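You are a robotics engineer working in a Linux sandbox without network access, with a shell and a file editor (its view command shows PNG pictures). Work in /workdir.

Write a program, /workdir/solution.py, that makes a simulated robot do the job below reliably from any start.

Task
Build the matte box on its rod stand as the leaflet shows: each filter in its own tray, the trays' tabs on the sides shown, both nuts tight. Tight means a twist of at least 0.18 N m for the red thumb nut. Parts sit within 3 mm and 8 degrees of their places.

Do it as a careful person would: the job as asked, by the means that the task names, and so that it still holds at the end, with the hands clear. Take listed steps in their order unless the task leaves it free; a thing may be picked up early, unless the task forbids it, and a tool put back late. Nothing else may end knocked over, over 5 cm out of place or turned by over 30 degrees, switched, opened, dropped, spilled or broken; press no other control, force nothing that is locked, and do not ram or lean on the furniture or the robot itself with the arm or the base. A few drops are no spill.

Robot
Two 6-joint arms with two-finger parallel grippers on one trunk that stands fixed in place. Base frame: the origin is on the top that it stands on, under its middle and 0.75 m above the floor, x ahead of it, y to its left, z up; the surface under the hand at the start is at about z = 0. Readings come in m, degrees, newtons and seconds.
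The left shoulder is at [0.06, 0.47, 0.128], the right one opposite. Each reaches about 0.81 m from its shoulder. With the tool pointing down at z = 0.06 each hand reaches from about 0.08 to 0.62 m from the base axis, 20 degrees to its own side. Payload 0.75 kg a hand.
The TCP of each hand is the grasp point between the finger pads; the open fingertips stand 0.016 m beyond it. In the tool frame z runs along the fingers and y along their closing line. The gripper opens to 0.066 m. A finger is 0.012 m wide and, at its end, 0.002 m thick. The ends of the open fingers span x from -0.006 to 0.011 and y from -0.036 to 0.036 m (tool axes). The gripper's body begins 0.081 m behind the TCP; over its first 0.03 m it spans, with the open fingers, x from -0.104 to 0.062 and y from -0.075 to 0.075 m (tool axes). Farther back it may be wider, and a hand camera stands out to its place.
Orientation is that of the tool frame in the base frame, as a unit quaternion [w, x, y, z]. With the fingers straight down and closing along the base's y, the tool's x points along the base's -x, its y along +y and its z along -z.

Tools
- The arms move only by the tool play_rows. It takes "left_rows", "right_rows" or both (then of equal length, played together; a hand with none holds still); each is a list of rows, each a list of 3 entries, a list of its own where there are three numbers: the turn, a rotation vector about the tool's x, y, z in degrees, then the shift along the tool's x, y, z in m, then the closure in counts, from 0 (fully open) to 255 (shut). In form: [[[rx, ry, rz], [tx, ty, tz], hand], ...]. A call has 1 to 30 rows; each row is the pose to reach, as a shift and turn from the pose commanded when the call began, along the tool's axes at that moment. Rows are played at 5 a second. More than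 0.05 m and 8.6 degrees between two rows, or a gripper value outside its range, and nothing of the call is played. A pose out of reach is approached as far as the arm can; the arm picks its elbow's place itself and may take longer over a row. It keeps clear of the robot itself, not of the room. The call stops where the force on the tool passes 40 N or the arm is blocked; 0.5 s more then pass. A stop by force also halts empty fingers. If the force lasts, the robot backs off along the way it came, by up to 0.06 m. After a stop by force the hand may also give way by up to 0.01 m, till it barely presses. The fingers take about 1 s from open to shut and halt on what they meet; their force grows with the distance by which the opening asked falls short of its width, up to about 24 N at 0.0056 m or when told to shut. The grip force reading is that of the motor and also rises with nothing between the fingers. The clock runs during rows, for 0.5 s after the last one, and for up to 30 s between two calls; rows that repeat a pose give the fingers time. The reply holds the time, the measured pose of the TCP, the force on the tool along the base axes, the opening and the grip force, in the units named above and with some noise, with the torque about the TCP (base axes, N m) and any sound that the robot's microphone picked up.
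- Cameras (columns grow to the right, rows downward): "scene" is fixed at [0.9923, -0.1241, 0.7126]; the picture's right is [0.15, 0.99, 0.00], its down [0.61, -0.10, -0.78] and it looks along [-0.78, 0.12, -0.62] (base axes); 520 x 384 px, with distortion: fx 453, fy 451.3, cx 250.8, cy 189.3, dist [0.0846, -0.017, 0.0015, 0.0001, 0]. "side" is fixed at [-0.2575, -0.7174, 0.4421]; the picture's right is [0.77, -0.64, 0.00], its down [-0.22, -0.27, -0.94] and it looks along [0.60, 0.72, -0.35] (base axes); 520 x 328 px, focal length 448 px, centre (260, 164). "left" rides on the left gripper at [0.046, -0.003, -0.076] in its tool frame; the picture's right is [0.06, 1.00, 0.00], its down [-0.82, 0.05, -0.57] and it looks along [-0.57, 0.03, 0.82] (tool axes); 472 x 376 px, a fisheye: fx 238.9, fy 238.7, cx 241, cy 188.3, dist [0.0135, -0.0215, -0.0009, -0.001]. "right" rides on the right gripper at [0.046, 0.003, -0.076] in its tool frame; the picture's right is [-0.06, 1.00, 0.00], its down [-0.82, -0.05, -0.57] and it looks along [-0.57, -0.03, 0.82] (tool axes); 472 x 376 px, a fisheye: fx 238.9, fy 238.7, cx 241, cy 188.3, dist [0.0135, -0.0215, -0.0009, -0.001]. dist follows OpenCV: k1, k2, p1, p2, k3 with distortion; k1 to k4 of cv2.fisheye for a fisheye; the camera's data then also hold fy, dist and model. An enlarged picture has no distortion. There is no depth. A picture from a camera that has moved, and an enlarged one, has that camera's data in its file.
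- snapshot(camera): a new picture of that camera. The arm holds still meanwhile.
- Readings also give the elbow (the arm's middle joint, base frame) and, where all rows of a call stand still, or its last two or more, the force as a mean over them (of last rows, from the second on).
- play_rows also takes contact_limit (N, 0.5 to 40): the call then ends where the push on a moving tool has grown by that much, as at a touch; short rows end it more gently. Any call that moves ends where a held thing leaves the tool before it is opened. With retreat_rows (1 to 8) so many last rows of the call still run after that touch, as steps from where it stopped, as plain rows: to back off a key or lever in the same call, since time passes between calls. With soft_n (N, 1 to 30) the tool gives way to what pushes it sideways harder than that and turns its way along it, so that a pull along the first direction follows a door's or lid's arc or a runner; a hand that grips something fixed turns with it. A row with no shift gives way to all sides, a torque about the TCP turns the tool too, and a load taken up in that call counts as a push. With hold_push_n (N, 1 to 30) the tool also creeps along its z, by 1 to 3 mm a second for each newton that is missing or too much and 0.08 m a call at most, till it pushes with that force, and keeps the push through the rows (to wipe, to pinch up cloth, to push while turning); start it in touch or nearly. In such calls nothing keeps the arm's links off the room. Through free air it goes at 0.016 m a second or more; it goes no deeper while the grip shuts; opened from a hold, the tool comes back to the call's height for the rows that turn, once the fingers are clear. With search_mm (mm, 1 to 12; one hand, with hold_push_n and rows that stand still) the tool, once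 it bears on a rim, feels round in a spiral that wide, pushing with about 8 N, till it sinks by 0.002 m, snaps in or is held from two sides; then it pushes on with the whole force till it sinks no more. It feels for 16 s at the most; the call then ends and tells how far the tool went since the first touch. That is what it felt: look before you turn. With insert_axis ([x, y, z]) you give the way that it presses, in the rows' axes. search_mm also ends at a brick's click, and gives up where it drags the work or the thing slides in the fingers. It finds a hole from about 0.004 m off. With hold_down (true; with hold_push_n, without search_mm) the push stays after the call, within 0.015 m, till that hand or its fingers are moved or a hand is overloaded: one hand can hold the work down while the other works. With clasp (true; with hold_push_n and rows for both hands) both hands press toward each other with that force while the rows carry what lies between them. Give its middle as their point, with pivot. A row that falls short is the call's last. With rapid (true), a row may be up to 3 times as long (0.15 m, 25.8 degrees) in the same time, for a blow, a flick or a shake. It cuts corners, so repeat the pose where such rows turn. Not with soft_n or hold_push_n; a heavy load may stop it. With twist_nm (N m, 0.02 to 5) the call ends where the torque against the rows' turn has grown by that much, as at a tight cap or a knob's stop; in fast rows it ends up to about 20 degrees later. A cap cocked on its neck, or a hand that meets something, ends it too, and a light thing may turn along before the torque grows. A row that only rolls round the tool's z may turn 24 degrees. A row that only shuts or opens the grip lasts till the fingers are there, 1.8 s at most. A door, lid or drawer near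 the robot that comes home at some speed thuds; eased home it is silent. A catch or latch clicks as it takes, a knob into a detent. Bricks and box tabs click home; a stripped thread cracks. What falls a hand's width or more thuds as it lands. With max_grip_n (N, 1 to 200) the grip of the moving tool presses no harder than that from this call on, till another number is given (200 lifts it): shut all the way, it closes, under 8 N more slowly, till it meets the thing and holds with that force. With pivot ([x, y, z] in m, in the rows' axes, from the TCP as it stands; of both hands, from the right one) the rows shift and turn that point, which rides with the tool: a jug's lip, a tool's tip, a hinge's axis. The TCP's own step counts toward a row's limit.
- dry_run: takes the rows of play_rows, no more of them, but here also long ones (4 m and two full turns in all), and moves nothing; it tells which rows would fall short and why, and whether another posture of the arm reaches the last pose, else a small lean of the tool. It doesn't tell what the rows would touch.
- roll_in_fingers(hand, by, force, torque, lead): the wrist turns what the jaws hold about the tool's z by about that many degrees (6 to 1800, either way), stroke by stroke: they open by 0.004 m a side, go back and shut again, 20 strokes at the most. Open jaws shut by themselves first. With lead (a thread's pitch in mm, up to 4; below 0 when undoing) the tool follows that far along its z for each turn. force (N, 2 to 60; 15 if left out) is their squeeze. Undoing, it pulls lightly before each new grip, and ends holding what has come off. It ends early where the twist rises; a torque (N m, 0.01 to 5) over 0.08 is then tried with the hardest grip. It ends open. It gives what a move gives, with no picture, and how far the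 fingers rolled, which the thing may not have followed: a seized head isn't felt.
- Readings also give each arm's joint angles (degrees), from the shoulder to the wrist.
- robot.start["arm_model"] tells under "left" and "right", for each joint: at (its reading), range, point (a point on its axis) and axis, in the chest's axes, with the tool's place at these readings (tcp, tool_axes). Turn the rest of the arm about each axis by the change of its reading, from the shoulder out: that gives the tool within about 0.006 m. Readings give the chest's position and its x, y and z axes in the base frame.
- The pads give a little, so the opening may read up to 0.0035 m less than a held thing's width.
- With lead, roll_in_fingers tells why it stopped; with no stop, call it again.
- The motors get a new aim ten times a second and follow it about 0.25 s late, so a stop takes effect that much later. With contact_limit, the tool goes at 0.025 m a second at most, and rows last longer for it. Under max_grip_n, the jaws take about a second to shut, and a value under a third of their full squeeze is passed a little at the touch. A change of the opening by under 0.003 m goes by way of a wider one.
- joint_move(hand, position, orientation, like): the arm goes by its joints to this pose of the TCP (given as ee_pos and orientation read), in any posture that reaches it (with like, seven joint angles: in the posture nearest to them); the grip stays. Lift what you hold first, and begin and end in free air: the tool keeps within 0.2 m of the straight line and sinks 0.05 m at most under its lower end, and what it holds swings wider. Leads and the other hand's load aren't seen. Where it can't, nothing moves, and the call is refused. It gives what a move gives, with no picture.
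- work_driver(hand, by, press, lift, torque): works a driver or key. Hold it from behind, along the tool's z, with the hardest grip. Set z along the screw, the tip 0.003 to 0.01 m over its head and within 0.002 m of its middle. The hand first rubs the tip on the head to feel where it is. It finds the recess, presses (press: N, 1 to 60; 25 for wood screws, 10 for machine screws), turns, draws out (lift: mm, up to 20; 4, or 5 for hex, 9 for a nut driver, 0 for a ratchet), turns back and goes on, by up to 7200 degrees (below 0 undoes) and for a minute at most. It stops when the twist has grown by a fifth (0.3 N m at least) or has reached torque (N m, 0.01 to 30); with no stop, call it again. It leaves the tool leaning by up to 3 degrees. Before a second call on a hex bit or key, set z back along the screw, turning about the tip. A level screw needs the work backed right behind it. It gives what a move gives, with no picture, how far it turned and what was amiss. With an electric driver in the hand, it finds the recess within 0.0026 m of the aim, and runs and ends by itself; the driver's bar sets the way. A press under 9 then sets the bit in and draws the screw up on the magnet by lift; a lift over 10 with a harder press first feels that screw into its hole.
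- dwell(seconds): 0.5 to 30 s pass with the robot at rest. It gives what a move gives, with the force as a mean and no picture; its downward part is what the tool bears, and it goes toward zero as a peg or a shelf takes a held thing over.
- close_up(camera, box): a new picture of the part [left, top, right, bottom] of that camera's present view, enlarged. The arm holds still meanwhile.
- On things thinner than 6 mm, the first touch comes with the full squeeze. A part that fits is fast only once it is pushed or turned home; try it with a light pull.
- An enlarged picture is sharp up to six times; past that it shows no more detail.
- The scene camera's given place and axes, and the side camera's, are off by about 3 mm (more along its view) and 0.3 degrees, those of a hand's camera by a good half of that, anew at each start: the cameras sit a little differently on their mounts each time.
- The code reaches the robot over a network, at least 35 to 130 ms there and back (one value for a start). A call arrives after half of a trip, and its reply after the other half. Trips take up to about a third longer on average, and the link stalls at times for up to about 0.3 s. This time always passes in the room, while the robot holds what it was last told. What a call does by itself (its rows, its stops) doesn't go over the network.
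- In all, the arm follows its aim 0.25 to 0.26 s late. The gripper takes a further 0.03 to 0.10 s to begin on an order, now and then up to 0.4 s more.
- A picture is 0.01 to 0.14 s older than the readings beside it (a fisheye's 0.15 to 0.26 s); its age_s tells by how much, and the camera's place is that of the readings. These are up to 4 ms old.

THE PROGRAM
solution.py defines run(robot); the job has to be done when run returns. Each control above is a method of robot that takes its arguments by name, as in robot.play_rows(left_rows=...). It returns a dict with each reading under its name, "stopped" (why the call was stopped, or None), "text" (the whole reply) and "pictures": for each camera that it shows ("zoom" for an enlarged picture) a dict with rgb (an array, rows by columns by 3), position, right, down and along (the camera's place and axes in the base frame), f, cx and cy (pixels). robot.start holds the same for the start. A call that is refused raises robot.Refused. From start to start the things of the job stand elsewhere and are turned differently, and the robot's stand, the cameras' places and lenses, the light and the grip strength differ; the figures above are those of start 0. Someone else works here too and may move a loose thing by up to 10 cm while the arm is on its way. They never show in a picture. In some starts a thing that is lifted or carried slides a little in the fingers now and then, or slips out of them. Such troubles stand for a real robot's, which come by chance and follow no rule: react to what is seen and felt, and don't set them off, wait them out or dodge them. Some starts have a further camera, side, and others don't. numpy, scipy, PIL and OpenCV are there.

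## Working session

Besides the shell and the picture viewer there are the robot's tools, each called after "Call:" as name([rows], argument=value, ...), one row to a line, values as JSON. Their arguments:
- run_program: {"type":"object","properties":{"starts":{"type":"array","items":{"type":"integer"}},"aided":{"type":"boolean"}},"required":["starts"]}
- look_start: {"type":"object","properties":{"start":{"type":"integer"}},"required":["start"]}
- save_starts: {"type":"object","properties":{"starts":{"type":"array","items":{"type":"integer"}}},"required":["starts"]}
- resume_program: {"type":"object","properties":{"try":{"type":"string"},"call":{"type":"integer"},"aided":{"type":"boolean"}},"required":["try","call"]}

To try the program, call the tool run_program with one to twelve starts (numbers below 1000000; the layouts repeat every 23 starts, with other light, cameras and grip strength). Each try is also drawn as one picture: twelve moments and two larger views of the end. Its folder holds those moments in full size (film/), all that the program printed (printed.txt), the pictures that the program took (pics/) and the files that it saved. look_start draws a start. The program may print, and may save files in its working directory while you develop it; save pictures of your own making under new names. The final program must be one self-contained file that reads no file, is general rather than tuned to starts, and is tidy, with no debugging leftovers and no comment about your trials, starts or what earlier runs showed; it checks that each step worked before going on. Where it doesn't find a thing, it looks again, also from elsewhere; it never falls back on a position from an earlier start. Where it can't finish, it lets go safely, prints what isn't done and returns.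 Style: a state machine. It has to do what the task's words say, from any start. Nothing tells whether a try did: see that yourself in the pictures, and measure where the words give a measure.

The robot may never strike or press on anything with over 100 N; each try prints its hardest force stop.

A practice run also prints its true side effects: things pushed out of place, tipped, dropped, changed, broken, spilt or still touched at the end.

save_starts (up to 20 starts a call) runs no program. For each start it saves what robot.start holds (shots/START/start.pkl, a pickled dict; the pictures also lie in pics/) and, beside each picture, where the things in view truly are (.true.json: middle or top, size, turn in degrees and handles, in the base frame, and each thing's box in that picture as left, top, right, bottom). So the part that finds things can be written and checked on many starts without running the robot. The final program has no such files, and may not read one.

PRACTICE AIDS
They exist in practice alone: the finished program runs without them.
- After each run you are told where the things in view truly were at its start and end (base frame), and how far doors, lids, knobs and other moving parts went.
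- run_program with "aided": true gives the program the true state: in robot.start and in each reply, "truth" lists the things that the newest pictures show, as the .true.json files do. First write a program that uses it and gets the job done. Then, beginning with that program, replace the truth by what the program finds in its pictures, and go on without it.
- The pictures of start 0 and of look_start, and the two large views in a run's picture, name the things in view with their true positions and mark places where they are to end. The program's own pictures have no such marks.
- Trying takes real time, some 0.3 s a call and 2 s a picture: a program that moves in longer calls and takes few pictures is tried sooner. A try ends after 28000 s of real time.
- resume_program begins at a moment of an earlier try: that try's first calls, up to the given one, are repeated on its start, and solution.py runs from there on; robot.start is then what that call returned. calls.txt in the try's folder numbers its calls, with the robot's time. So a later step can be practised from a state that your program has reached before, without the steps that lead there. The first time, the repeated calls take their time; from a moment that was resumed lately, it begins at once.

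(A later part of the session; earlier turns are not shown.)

View /workdir/runs/040_start95/film.png

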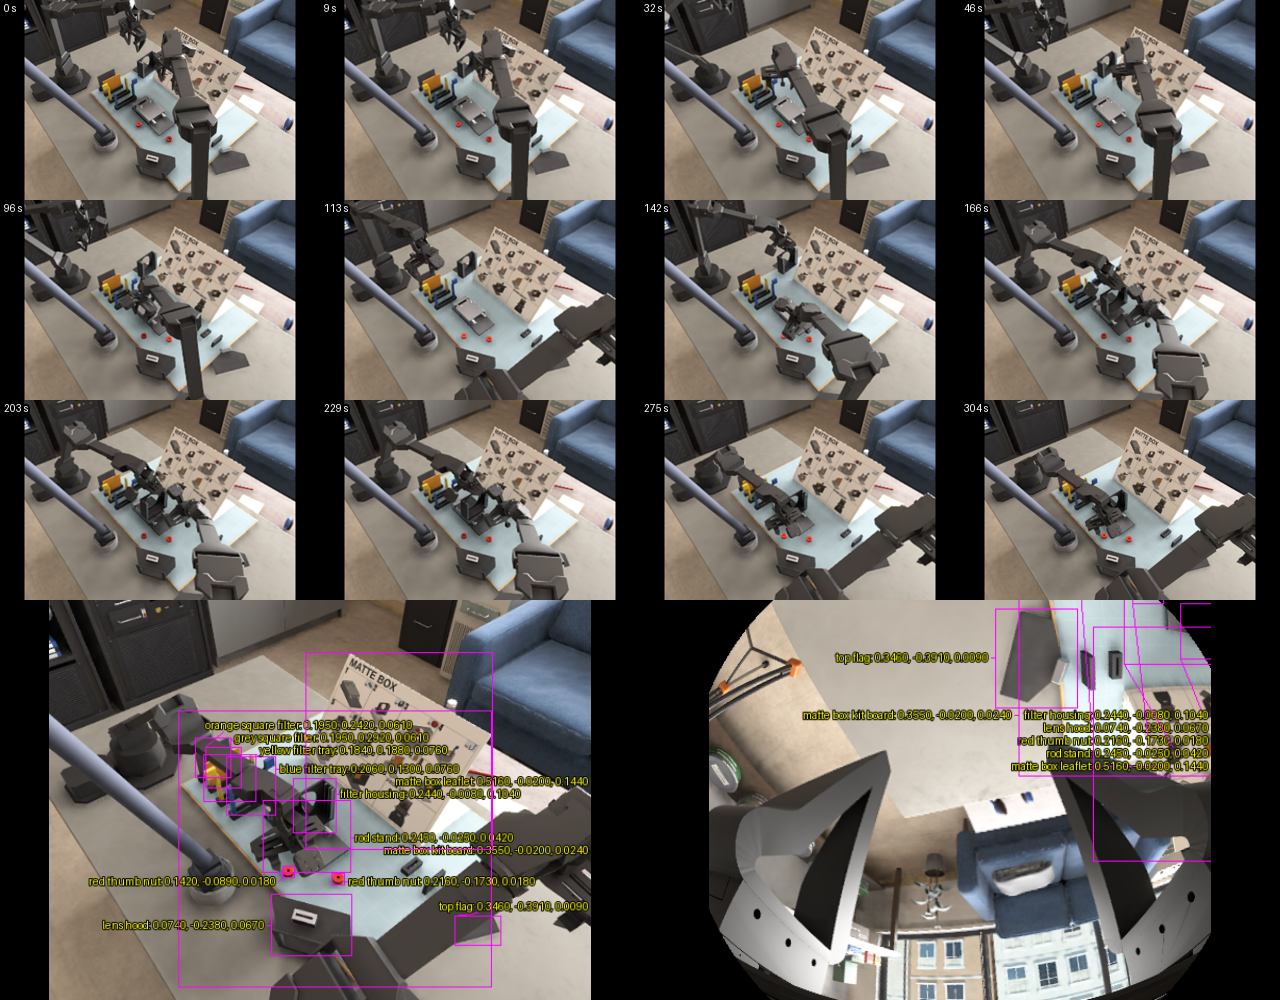

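```bash
cd /workdir; tail -32 runs/040_start95/calls.txt | tr '\n' ';'; ls runs/040_start95/pics | tail -12; ls runs/040_start95 runs/040_start95/film; sed -n 1,94p src/f_arm.py; sed -n 20,76p src/e_kin.py
```

```text
81 228.7 s play_rows;82 235.3 s play_rows;83 235.4 s snapshot;84 235.7 s snapshot;85 236.6 s close_up;86 236.7 s close_up;87 239.7 s play_rows;88 241.1 s play_rows;89 242.5 s play_rows;90 244.7 s play_rows;91 244.7 s snapshot;92 245.2 s snapshot;93 246.4 s close_up;94 246.5 s close_up;95 246.6 s close_up;96 260.4 s play_rows;97 265.6 s play_rows;98 266.6 s joint_move;99 271.6 s play_rows;100 271.7 s snapshot;101 273.0 s close_up;102 274.7 s play_rows;103 276.1 s play_rows;104 277.6 s play_rows;105 279.9 s play_rows;106 281.4 s play_rows;107 283.6 s play_rows;108 285.2 s play_rows;109 287.3 s play_rows;110 300.6 s play_rows;111 302.0 s play_rows;112 304.2 s play_rows;114_right.json
114_right.png
115_zoom.json
115_zoom.png
116_zoom.json
116_zoom.png
117_zoom.json
117_zoom.png
123_left.json
123_left.png
124_zoom.json
124_zoom.png
runs/040_start95:
calls.txt
film
film.png
pics
printed.txt
solution.py

runs/040_start95/film:
00_0s.png
01_9s.png
02_32s.png
03_46s.png
04_96s.png
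05_113s.png
06_142s.png
07_166s.png
08_203s.png
09_229s.png
10_275s.png
11_304s.png
# ---------------------------------------------------------------- the arms: where they truly are, and moving them

OPEN = 0.066
FRICTION = np.array([0.22, 0.56, 0.48, 0.25, 0.15, 0.17]) * DEG
JOINT_SPREAD = np.array([2.5, 1.0, 1.5, 4.0, 3.0, 3.0]) * DEG
UNITS = np.r_[[MM] * 3, [DEG] * 3]


def pose_error(A, B):
    """The shift and the turn, along the axes of their common frame, that take pose A to pose B."""
    return np.r_[B[:3, 3] - A[:3, 3], matrix_rotvec(B[:3, :3] @ A[:3, :3].T)]


def displaced(T, error):
    return pose(rotvec_matrix(error[3:]) @ T[:3, :3], T[:3, 3] + error[:3])


def closure(width):
    return int(round(255 * (1 - np.clip(width / OPEN, 0, 1))))


def read_pose(reply, name):
    w, x, y, z = reply[name + "_orientation"]
    return pose(Rotation.from_quat([x, y, z, w]).as_matrix(), reply[name + "_ee_pos"])


class Arm:
    """One arm. Postures are joint angles as read; poses are true ones, in the board's frame."""

    def __init__(self, name, start):
        self.name = name
        self.kin = Kinematics(start["arm_model"][name], np.array(start["chest position"]))
        self.base, self.offsets = np.eye(4), np.zeros(6)
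        self.doubt = np.diag(np.r_[[0.0] * 6, JOINT_SPREAD ** 2])
        self.fixes, self.last_fix = [], None
        self.aim, self.bias, self.count, self.drift = None, np.zeros(6), 0, np.inf
        self.goal, self.lead = None, np.zeros(6)
        self.lens = start["pictures"][name]
        self.q = None
        self.update(start)
        self.home = self.q
        self.given_mount = inv(self.kin.forward(self.q)) @ camera_pose(self.lens)
        self.mount = Link(self.given_mount)

    def update(self, reply):
        self.width = reply[self.name + "_width"]
        self.read(self.kin.from_reading(reply[self.name + "_joint angles"]), read_pose(reply, self.name), 0.04)

    def read(self, q, T, trust):
        """Takes the posture that agrees best with the angles and the pose as read."""
        scale = np.r_[[0.12] * 3, [0.07] * 3] * UNITS
        J, error = self.kin.jacobian(q) / scale[:, None], pose_error(self.kin.forward(q), T) / scale
        self.now = q + np.linalg.solve(J.T @ J + np.eye(6) / (trust * DEG) ** 2, J.T @ error)
        if self.q is None or np.abs(pose_error(self.kin.forward(self.q), T) / scale).max() > 3.3:
            self.renew()

    def renew(self):
        """Begins a new estimate of the tool's pose from the readings."""
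        self.q = self.now
        T, J = self.pose_at(self.q), self.sensitivity(self.q)
        kept = self.nearness(T) ** 2
        variance = np.diag(J @ self.doubt @ J.T) / UNITS ** 2 + np.r_[[2.0] * 3, [0.4] * 3] ** 2
        spread = np.sqrt((1 - kept) * variance + kept * (self.last_fix[2] ** 2 if kept else 0))
        self.spread = spread[:3].max() + 0.6, spread[3:].max() + 0.15
        self.tool = Link(T, self.spread)

    @property
    def T(self):
        return self.pose_at(self.now)

    @property
    def chain(self):
        return [self.tool]

    def model(self, q):
        return self.base @ self.kin.forward(q + self.offsets)

    def sensitivity(self, q):
        """How the tool's pose changes with the base's pose and with the joints' offsets."""
        J = np.hstack([np.eye(6), np.kron(np.eye(2), self.base[:3, :3]) @ self.kin.jacobian(q + self.offsets)])
        J[:3, 3:6] = np.cross(np.eye(3), self.model(q)[:3, 3] - self.base[:3, 3]).T
        return J

    def nearness(self, T):
        """How much of what the last picture showed of the model's error holds at this pose."""
        if self.last_fix is None:
            return 0.0
        distance, angle = gap(self.last_fix[1], T)
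        return np.exp(-0.5 * ((distance / 0.12) ** 2 + (angle / 30) ** 2))

    def local_error(self, T):
        if self.last_fix is None:
            return np.zeros(6)
        q, seen, _ = self.last_fix
        self.fore = np.linalg.norm(wrist - elbow)
        self.hand = np.linalg.norm(np.array(model["tcp"]) + chest - wrist)
        side = np.sign(model["axis"][0][2])
        self.signs = np.array([side, 1, 1, side, 1, side])
        self.limits = np.sort(np.array(model["range"])[self.MOVING] * self.signs[:, None], axis=1) * DEG
        at = self.from_reading(model["at"])
        out = (elbow - self.shoulder) @ rot_z(at[0])
        self.crank = np.arctan2(out[0], out[2]) - at[1]

    def from_reading(self, angles):
        return np.array(angles, float)[self.MOVING] * self.signs * DEG

    def frames(self, q):
        """The elbow, the wrist, the joints' axes and the tool's pose."""
        waist = rot_z(q[0])
        forearm = waist @ rot_y(q[1] + q[2])
        rolled = forearm @ rot_z(q[3])
        R = rolled @ rot_y(q[4]) @ rot_z(q[5])
        elbow = self.shoulder + self.upper * (waist @ rot_y(q[1] + self.crank))[:, 2]
        wrist = elbow + self.fore * forearm[:, 2]
        axes = np.array([UP, waist[:, 1], waist[:, 1], forearm[:, 2], rolled[:, 1], R[:, 2]])
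        return elbow, wrist, axes, pose(R, wrist + self.hand * R[:, 2])

    def forward(self, q):
        return self.frames(q)[3]

    def jacobian(self, q):
        """The tool's shift and turn (base axes) for a turn of each joint."""
        elbow, wrist, axes, T = self.frames(q)
        centres = np.array([self.shoulder, self.shoulder, elbow, wrist, wrist, wrist])
        return np.vstack([np.cross(axes, T[:3, 3] - centres).T, axes.T])

    def inverse(self, T, near=None):
        """The joints for a pose, whatever their limits, or None where the arm is too short."""
        x, y, z = T[:3, 3] - self.hand * T[:3, 2] - self.shoulder
        reach2 = x * x + y * y + z * z
        bend = (reach2 - self.upper ** 2 - self.fore ** 2) / (2 * self.upper * self.fore)
        if abs(bend) > 1:
            return None
        bend = np.arccos(bend)
        upper = np.arctan2(np.hypot(x, y), z) - np.arctan2(self.fore * np.sin(bend), self.upper + self.fore * np.cos(bend))
        waist = np.arctan2(y, x)
        W = (rot_z(waist) @ rot_y(upper + bend)).T @ T[:3, :3]
        q = np.array([waist, upper - self.crank, bend + self.crank, np.arctan2(W[1, 2], W[0, 2]),
                      np.arccos(np.clip(W[2, 2], -1, 1)), np.arctan2(W[2, 1], -W[2, 0])])
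        if near is not None:
            q = near + wrap((q - near) / DEG) * DEG
        return q

    def ease(self, q):
        """How far (degrees) a posture is from the joints' limits, the stretched arm and the straight wrist."""
        if q is None:
            return -90.0
        room = np.r_[q - self.limits[:, 0], self.limits[:, 1] - q, (q[2] - self.crank - 14 * DEG) / 2, q[4] - 15 * DEG]
        return room.min() / DEG
```

Call:
save_starts(starts=[95,108])

```text
shots/95: start.pkl, pics/000_scene.true.json, pics/000_right.true.json, pics/000_left.true.json, pics/000_side.true.json
shots/108: start.pkl, pics/000_scene.true.json, pics/000_right.true.json, pics/000_left.true.json, pics/000_side.true.json
```

```bash
cd /workdir; ls; ls src; wc -l src/*.py solution.py; ls runs | tail -12
```

```text
build.py
dev
header.txt
last.sh
mont.py
old
pics
runs
shots
solution.py
src
start0
tab.py
view
a_geom.py
b_solid.py
c_models.py
d_vision.py
e_kin.py
f_arm.py
g_world.py
gg_find.py
h_plan.py
i_skills.py
j_builder.py
   109 src/a_geom.py
   159 src/b_solid.py
    62 src/c_models.py
   374 src/d_vision.py
    76 src/e_kin.py
   231 src/f_arm.py
   320 src/g_world.py
   298 src/gg_find.py
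   492 src/h_plan.py
   399 src/i_skills.py
   239 src/j_builder.py
  2746 solution.py
  5505 total
038_start56
038_start59
038_start66
038_start67
039_start56
039_start67
039_start71
039_start72
040_start108
040_start93
040_start94
040_start95
```

```bash
cd /workdir; tail -30 runs/040_start95/printed.txt; tail -12 runs/040_start95/calls.txt; cat dev/t_nudge.py | head -60
```

```text
   72 s  first nut: rest with the right hand
   96 s  setback in TAKE: the first nut isn't where it was
  119 s  housing: fit with the left hand
  245 s  housing: in its place
  245 s  first nut: fit with the left hand
  287 s  setback in FIT: the left arm found no way
  287 s  setback in FIT: the left arm found no way
  287 s  setback in FIT: the left arm found no way
  287 s  setback in PUT_ASIDE: the left arm found no way
  287 s  setback in FIT: the left arm found no way
  287 s  setback in FIT: the left arm found no way
  287 s  setback in PUT_ASIDE: the left arm found no way
  287 s  setback in FIT: the left arm found no way
  287 s  setback in FIT: the left arm found no way
  287 s  setback in PUT_ASIDE: the left arm found no way
Stopped: the left arm found no way. Not done: first nut, second nut, blue tray, grey filter, yellow tray, orange filter, hood, flag.
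101 273.0 s close_up
102 274.7 s play_rows
103 276.1 s play_rows
104 277.6 s play_rows
105 279.9 s play_rows
106 281.4 s play_rows
107 283.6 s play_rows
108 285.2 s play_rows
109 287.3 s play_rows
110 300.6 s play_rows
111 302.0 s play_rows
112 304.2 s play_rows
exec(open('/workdir/dev/b.py').read())
print(len(NUDGES))
for s in range(0,23):
    class R: start=pickle.load(open(f'/workdir/shots/{s}/start.pkl','rb')); n=0; truth={}
    W=w=Builder(R()); t=truth(s); b=t['matte box kit board']['centre']; w.rebase(inv(shift(b[0],b[1],0.011)))
    seats=seats_of(w); w.hood.last_seen=w.flag.last_seen=np.zeros(3)
    seats[0].thing.put(seats[0].T,w.stand); seats[1].thing.put(seats[1].above(0.007),w.stand)
    t0=time.time(); l=w.best_nudge(); print(s,b,l.arm.name,round(l.merit,1),l.grip.way.round(2),l.grip.T[:3,1].round(2),'room %.1f'%(1000*Obstacles([(HOUSING,shift(0,0,1))]).clearance(l.grip.solids(shift(0,0,1)))),
      'body %.1f'%(1000*Obstacles([(HOUSING,shift(0,0,1))]).clearance(l.grip.solids(shift(0.006,0,1))[2:])),round(time.time()-t0,1))
```

```bash
cd /workdir; cat src/f_arm.py src/e_kin.py
```

```text
# ---------------------------------------------------------------- the arms: where they truly are, and moving them

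OPEN = 0.066
FRICTION = np.array([0.22, 0.56, 0.48, 0.25, 0.15, 0.17]) * DEG
JOINT_SPREAD = np.array([2.5, 1.0, 1.5, 4.0, 3.0, 3.0]) * DEG
UNITS = np.r_[[MM] * 3, [DEG] * 3]


def pose_error(A, B):
    """The shift and the turn, along the axes of their common frame, that take pose A to pose B."""
    return np.r_[B[:3, 3] - A[:3, 3], matrix_rotvec(B[:3, :3] @ A[:3, :3].T)]


def displaced(T, error):
    return pose(rotvec_matrix(error[3:]) @ T[:3, :3], T[:3, 3] + error[:3])


def closure(width):
    return int(round(255 * (1 - np.clip(width / OPEN, 0, 1))))


def read_pose(reply, name):
    w, x, y, z = reply[name + "_orientation"]
    return pose(Rotation.from_quat([x, y, z, w]).as_matrix(), reply[name + "_ee_pos"])


class Arm:
    """One arm. Postures are joint angles as read; poses are true ones, in the board's frame."""

    def __init__(self, name, start):
        self.name = name
        self.kin = Kinematics(start["arm_model"][name], np.array(start["chest position"]))
        self.base, self.offsets = np.eye(4), np.zeros(6)
        self.doubt = np.diag(np.r_[[0.0] * 6, JOINT_SPREAD ** 2])
        self.fixes, self.last_fix = [], None
        self.aim, self.bias, self.count, self.drift = None, np.zeros(6), 0, np.inf
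        self.goal, self.lead = None, np.zeros(6)
        self.lens = start["pictures"][name]
        self.q = None
        self.update(start)
        self.home = self.q
        self.given_mount = inv(self.kin.forward(self.q)) @ camera_pose(self.lens)
        self.mount = Link(self.given_mount)

    def update(self, reply):
        self.width = reply[self.name + "_width"]
        self.read(self.kin.from_reading(reply[self.name + "_joint angles"]), read_pose(reply, self.name), 0.04)

    def read(self, q, T, trust):
        """Takes the posture that agrees best with the angles and the pose as read."""
        scale = np.r_[[0.12] * 3, [0.07] * 3] * UNITS
        J, error = self.kin.jacobian(q) / scale[:, None], pose_error(self.kin.forward(q), T) / scale
        self.now = q + np.linalg.solve(J.T @ J + np.eye(6) / (trust * DEG) ** 2, J.T @ error)
        if self.q is None or np.abs(pose_error(self.kin.forward(self.q), T) / scale).max() > 3.3:
            self.renew()

    def renew(self):
        """Begins a new estimate of the tool's pose from the readings."""
        self.q = self.now
        T, J = self.pose_at(self.q), self.sensitivity(self.q)
        kept = self.nearness(T) ** 2
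        variance = np.diag(J @ self.doubt @ J.T) / UNITS ** 2 + np.r_[[2.0] * 3, [0.4] * 3] ** 2
        spread = np.sqrt((1 - kept) * variance + kept * (self.last_fix[2] ** 2 if kept else 0))
        self.spread = spread[:3].max() + 0.6, spread[3:].max() + 0.15
        self.tool = Link(T, self.spread)

    @property
    def T(self):
        return self.pose_at(self.now)

    @property
    def chain(self):
        return [self.tool]

    def model(self, q):
        return self.base @ self.kin.forward(q + self.offsets)

    def sensitivity(self, q):
        """How the tool's pose changes with the base's pose and with the joints' offsets."""
        J = np.hstack([np.eye(6), np.kron(np.eye(2), self.base[:3, :3]) @ self.kin.jacobian(q + self.offsets)])
        J[:3, 3:6] = np.cross(np.eye(3), self.model(q)[:3, 3] - self.base[:3, 3]).T
        return J

    def nearness(self, T):
        """How much of what the last picture showed of the model's error holds at this pose."""
        if self.last_fix is None:
            return 0.0
        distance, angle = gap(self.last_fix[1], T)
        return np.exp(-0.5 * ((distance / 0.12) ** 2 + (angle / 30) ** 2))

    def local_error(self, T):
        if self.last_fix is None:
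            return np.zeros(6)
        q, seen, _ = self.last_fix
        return self.nearness(T) * pose_error(self.model(q), seen)

    def pose_at(self, q):
        T = self.model(q)
        return displaced(T, self.local_error(T))

    def posture_for(self, T, exact=True):
        """The posture that brings the tool to a pose, or None."""
        q = self.kin.inverse(inv(self.base) @ (displaced(T, -self.local_error(T)) if exact else T))
        return None if q is None else wrap((q - self.offsets) / DEG) * DEG

    def parts(self, q, width):
        """The arm's solids and their poses in a posture."""
        elbow, wrist, axes, T = self.kin.frames(q + self.offsets)
        T = self.base @ T
        solids = [(FINGERS[s], T @ shift(0, s * width / 2, 0)) for s in SIDES] + [(HAND, T)]
        for shape, a, b in ((FOREARM, elbow, wrist), (UPPER_ARM, self.kin.shoulder, elbow)):
            along = unit(b - a)
            solids.append((shape, self.base @ pose(np.c_[np.cross(axes[1], along), axes[1], along], a)))
        return solids

    def sag(self, q):
        """By how much the joints hang below their aims."""
        elbow, _, axes, T = self.kin.frames(q)
        out = np.cross(axes[1], UP)
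        hand = T[:3, 3] - 0.1 * T[:3, 2]
        return np.array([0, SAG[0] * ((elbow - self.kin.shoulder) @ out) + SAG[1] * ((hand - self.kin.shoulder) @ out),
                         SAG[2] * ((hand - elbow) @ out), 0, 0, 0]) * DEG


SAG = (1.0, 2.0, 1.8)


def calibrate(arms):
    """Fits the robot's place on the board and the joints' offsets to all poses that pictures have shown."""
    for scale in (300, 60, 20, 20):
        base = arms[0].base
        H = np.diag(np.r_[np.array([300, 300, 1.5, 0.15, 0.15, 60]) * UNITS, JOINT_SPREAD, JOINT_SPREAD] ** -2.0)
        level = pose_error(base, shift(*base[:2, 3], TABLE) @ turn("z", heading(base)))
        g = H @ np.r_[level, -arms[0].offsets, -arms[1].offsets]
        for k, arm in enumerate(arms):
            columns = np.r_[0:6, 6 * k + 6:6 * k + 12]
            J = np.hstack([np.zeros((3, 6)), arm.kin.jacobian(arm.home + arm.offsets)[:3]])
            error = (arm.kin.forward(arm.home) - arm.kin.forward(arm.home + arm.offsets))[:3, 3]
            terms = [(J, error, np.eye(3) / (7 * MM) ** 2)]
            terms += [(arm.sensitivity(q), pose_error(arm.model(q), T), weight) for q, T, weight in arm.fixes]
            for J, error, weight in terms:
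                weight = weight / (1 + error @ weight @ error / scale)
                H[np.ix_(columns, columns)] += J.T @ weight @ J
                g[columns] += J.T @ weight @ error
        covariance = np.linalg.inv(H)
        step = covariance @ g
        for k, arm in enumerate(arms):
            columns = np.r_[0:6, 6 * k + 6:6 * k + 12]
            arm.base, arm.offsets = displaced(base, step[:6]), arm.offsets + step[columns[6:]]
            arm.doubt = covariance[np.ix_(columns, columns)]


TABLE = -11 * MM


class Driver:
    """Plays joint paths as rows, with the joints' sag and friction made up for."""

    def __init__(self, robot):
        self.robot = robot
        self.arms = self.left, self.right = Arm("left", robot.start), Arm("right", robot.start)
        self.reply = robot.start

    def call(self, tool, **arguments):
        reply = getattr(self.robot, tool)(**arguments)
        if "left_width" in reply:
            self.reply = reply
            for arm in self.arms:
                arm.update(reply)
        return reply

    def anchor(self, arm):
        """Makes the commanded pose a known one. The hand has to be in free air."""
        arm.aim = np.clip(arm.now - arm.sag(arm.now), *arm.kin.limits.T)
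        T = arm.kin.forward(arm.aim)
        x, y, z, w = Rotation.from_matrix(T[:3, :3]).as_quat()
        self.call("joint_move", hand=arm.name, position=T[:3, 3].tolist(), orientation=[w, x, y, z])
        arm.bias, arm.drift = np.zeros(6), 0

    def play(self, arm, aims, counts=None, **options):
        """Sends these aims; tells whether all were played."""
        counts = [arm.count] * len(aims) if counts is None else counts
        poses, closures, last = [], [], arm.aim
        for aim, count in zip(aims, counts):
            distance, angle = gap(arm.kin.forward(last), arm.kin.forward(aim))
            n = 1 + int(max(distance / 0.042, angle / 8.4))
            poses += [last + (aim - last) * k / n for k in range(1, n + 1)]
            closures += [int(count)] * n
            last = aim
        for first in range(0, len(poses), 30):
            back = inv(arm.kin.forward(arm.aim))
            twists = [to_twist(back @ arm.kin.forward(q)) for q in poses[first:first + 30]]
            rows = [[(v[3:] / DEG).tolist(), v[:3].tolist(), c] for v, c in zip(twists, closures[first:first + 30])]
            reply = self.call("play_rows", **{arm.name + "_rows": rows}, **options)
            arm.aim, arm.count, arm.drift = poses[first + len(rows) - 1], rows[-1][2], arm.drift + 1
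            if reply["stopped"] or "out of reach" in reply["text"]:
                arm.aim, arm.drift = arm.now - arm.sag(arm.now), np.inf
                return False
        return True

    def aims_along(self, arm, path, onward=False):
        """The aims for a list of postures. Onward, the joints go on from the last path as if it had not ended."""
        aims = []
        if not onward:
            arm.goal, arm.lead = arm.now, np.zeros(6)
        for q in path:
            moves = np.abs(q - arm.goal) > 0.08 * DEG
            arm.lead = np.where(moves, np.sign(q - arm.goal) * FRICTION, arm.lead)
            arm.goal = np.where(moves, q, arm.goal)
            aims.append(np.clip(q - arm.sag(q) + arm.bias + arm.lead, *arm.kin.limits.T))
        return aims

    def follow(self, arm, path, exact=False, rest=True, onward=False, **options):
        """Moves along a list of postures. With rest, the joints are left without strain at its end."""
        aims = self.aims_along(arm, path, onward)
        aims += [aims[-1]] * 2 + [aims[-1] - arm.lead] * rest
        if exact:
            options["soft_n"] = 30
        return self.play(arm, aims, **options)

    def correct(self, arm, error):
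        """Shifts all later aims by what makes up for this error of the tool's pose."""
        J = arm.sensitivity(arm.now)[:, 6:] / UNITS[:, None]
        arm.bias += np.linalg.solve(J.T @ J + np.eye(6) / (4 * DEG) ** 2, J.T @ (error / UNITS))
        arm.bias = np.clip(arm.bias, -1.5 * DEG, 1.5 * DEG)

    def grip(self, arm, width):
        if closure(width) != arm.count:
            if arm.aim is None:
                self.anchor(arm)
            self.play(arm, [arm.aim] * 3, [closure(width)] * 3)
# ---------------------------------------------------------------- the arms' geometry

def rot_y(a):
    return np.array([[np.cos(a), 0, np.sin(a)], [0, 1, 0], [-np.sin(a), 0, np.cos(a)]])


def rot_z(a):
    return np.array([[np.cos(a), -np.sin(a), 0], [np.sin(a), np.cos(a), 0], [0, 0, 1]])


class Kinematics:
    """Six joints (radians): waist, shoulder, elbow, forearm roll, wrist pitch, wrist roll."""

    MOVING = [0, 1, 3, 4, 5, 6]

    def __init__(self, model, chest):
        points = np.array(model["point"]) + chest
        self.shoulder, elbow, wrist = points[1], points[3], points[5]
        self.upper = np.linalg.norm(elbow - self.shoulder)
        self.fore = np.linalg.norm(wrist - elbow)
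        self.hand = np.linalg.norm(np.array(model["tcp"]) + chest - wrist)
        side = np.sign(model["axis"][0][2])
        self.signs = np.array([side, 1, 1, side, 1, side])
        self.limits = np.sort(np.array(model["range"])[self.MOVING] * self.signs[:, None], axis=1) * DEG
        at = self.from_reading(model["at"])
        out = (elbow - self.shoulder) @ rot_z(at[0])
        self.crank = np.arctan2(out[0], out[2]) - at[1]

    def from_reading(self, angles):
        return np.array(angles, float)[self.MOVING] * self.signs * DEG

    def frames(self, q):
        """The elbow, the wrist, the joints' axes and the tool's pose."""
        waist = rot_z(q[0])
        forearm = waist @ rot_y(q[1] + q[2])
        rolled = forearm @ rot_z(q[3])
        R = rolled @ rot_y(q[4]) @ rot_z(q[5])
        elbow = self.shoulder + self.upper * (waist @ rot_y(q[1] + self.crank))[:, 2]
        wrist = elbow + self.fore * forearm[:, 2]
        axes = np.array([UP, waist[:, 1], waist[:, 1], forearm[:, 2], rolled[:, 1], R[:, 2]])
        return elbow, wrist, axes, pose(R, wrist + self.hand * R[:, 2])

    def forward(self, q):
        return self.frames(q)[3]

    def jacobian(self, q):
        """The tool's shift and turn (base axes) for a turn of each joint."""
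        elbow, wrist, axes, T = self.frames(q)
        centres = np.array([self.shoulder, self.shoulder, elbow, wrist, wrist, wrist])
        return np.vstack([np.cross(axes, T[:3, 3] - centres).T, axes.T])

    def inverse(self, T, near=None):
        """The joints for a pose, whatever their limits, or None where the arm is too short."""
        x, y, z = T[:3, 3] - self.hand * T[:3, 2] - self.shoulder
        reach2 = x * x + y * y + z * z
        bend = (reach2 - self.upper ** 2 - self.fore ** 2) / (2 * self.upper * self.fore)
        if abs(bend) > 1:
            return None
        bend = np.arccos(bend)
        upper = np.arctan2(np.hypot(x, y), z) - np.arctan2(self.fore * np.sin(bend), self.upper + self.fore * np.cos(bend))
        waist = np.arctan2(y, x)
        W = (rot_z(waist) @ rot_y(upper + bend)).T @ T[:3, :3]
        q = np.array([waist, upper - self.crank, bend + self.crank, np.arctan2(W[1, 2], W[0, 2]),
                      np.arccos(np.clip(W[2, 2], -1, 1)), np.arctan2(W[2, 1], -W[2, 0])])
        if near is not None:
            q = near + wrap((q - near) / DEG) * DEG
        return q

    def ease(self, q):
        """How far (degrees) a posture is from the joints' limits, the stretched arm and the straight wrist."""
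        if q is None:
            return -90.0
        room = np.r_[q - self.limits[:, 0], self.limits[:, 1] - q, (q[2] - self.crank - 14 * DEG) / 2, q[4] - 15 * DEG]
        return room.min() / DEG
```

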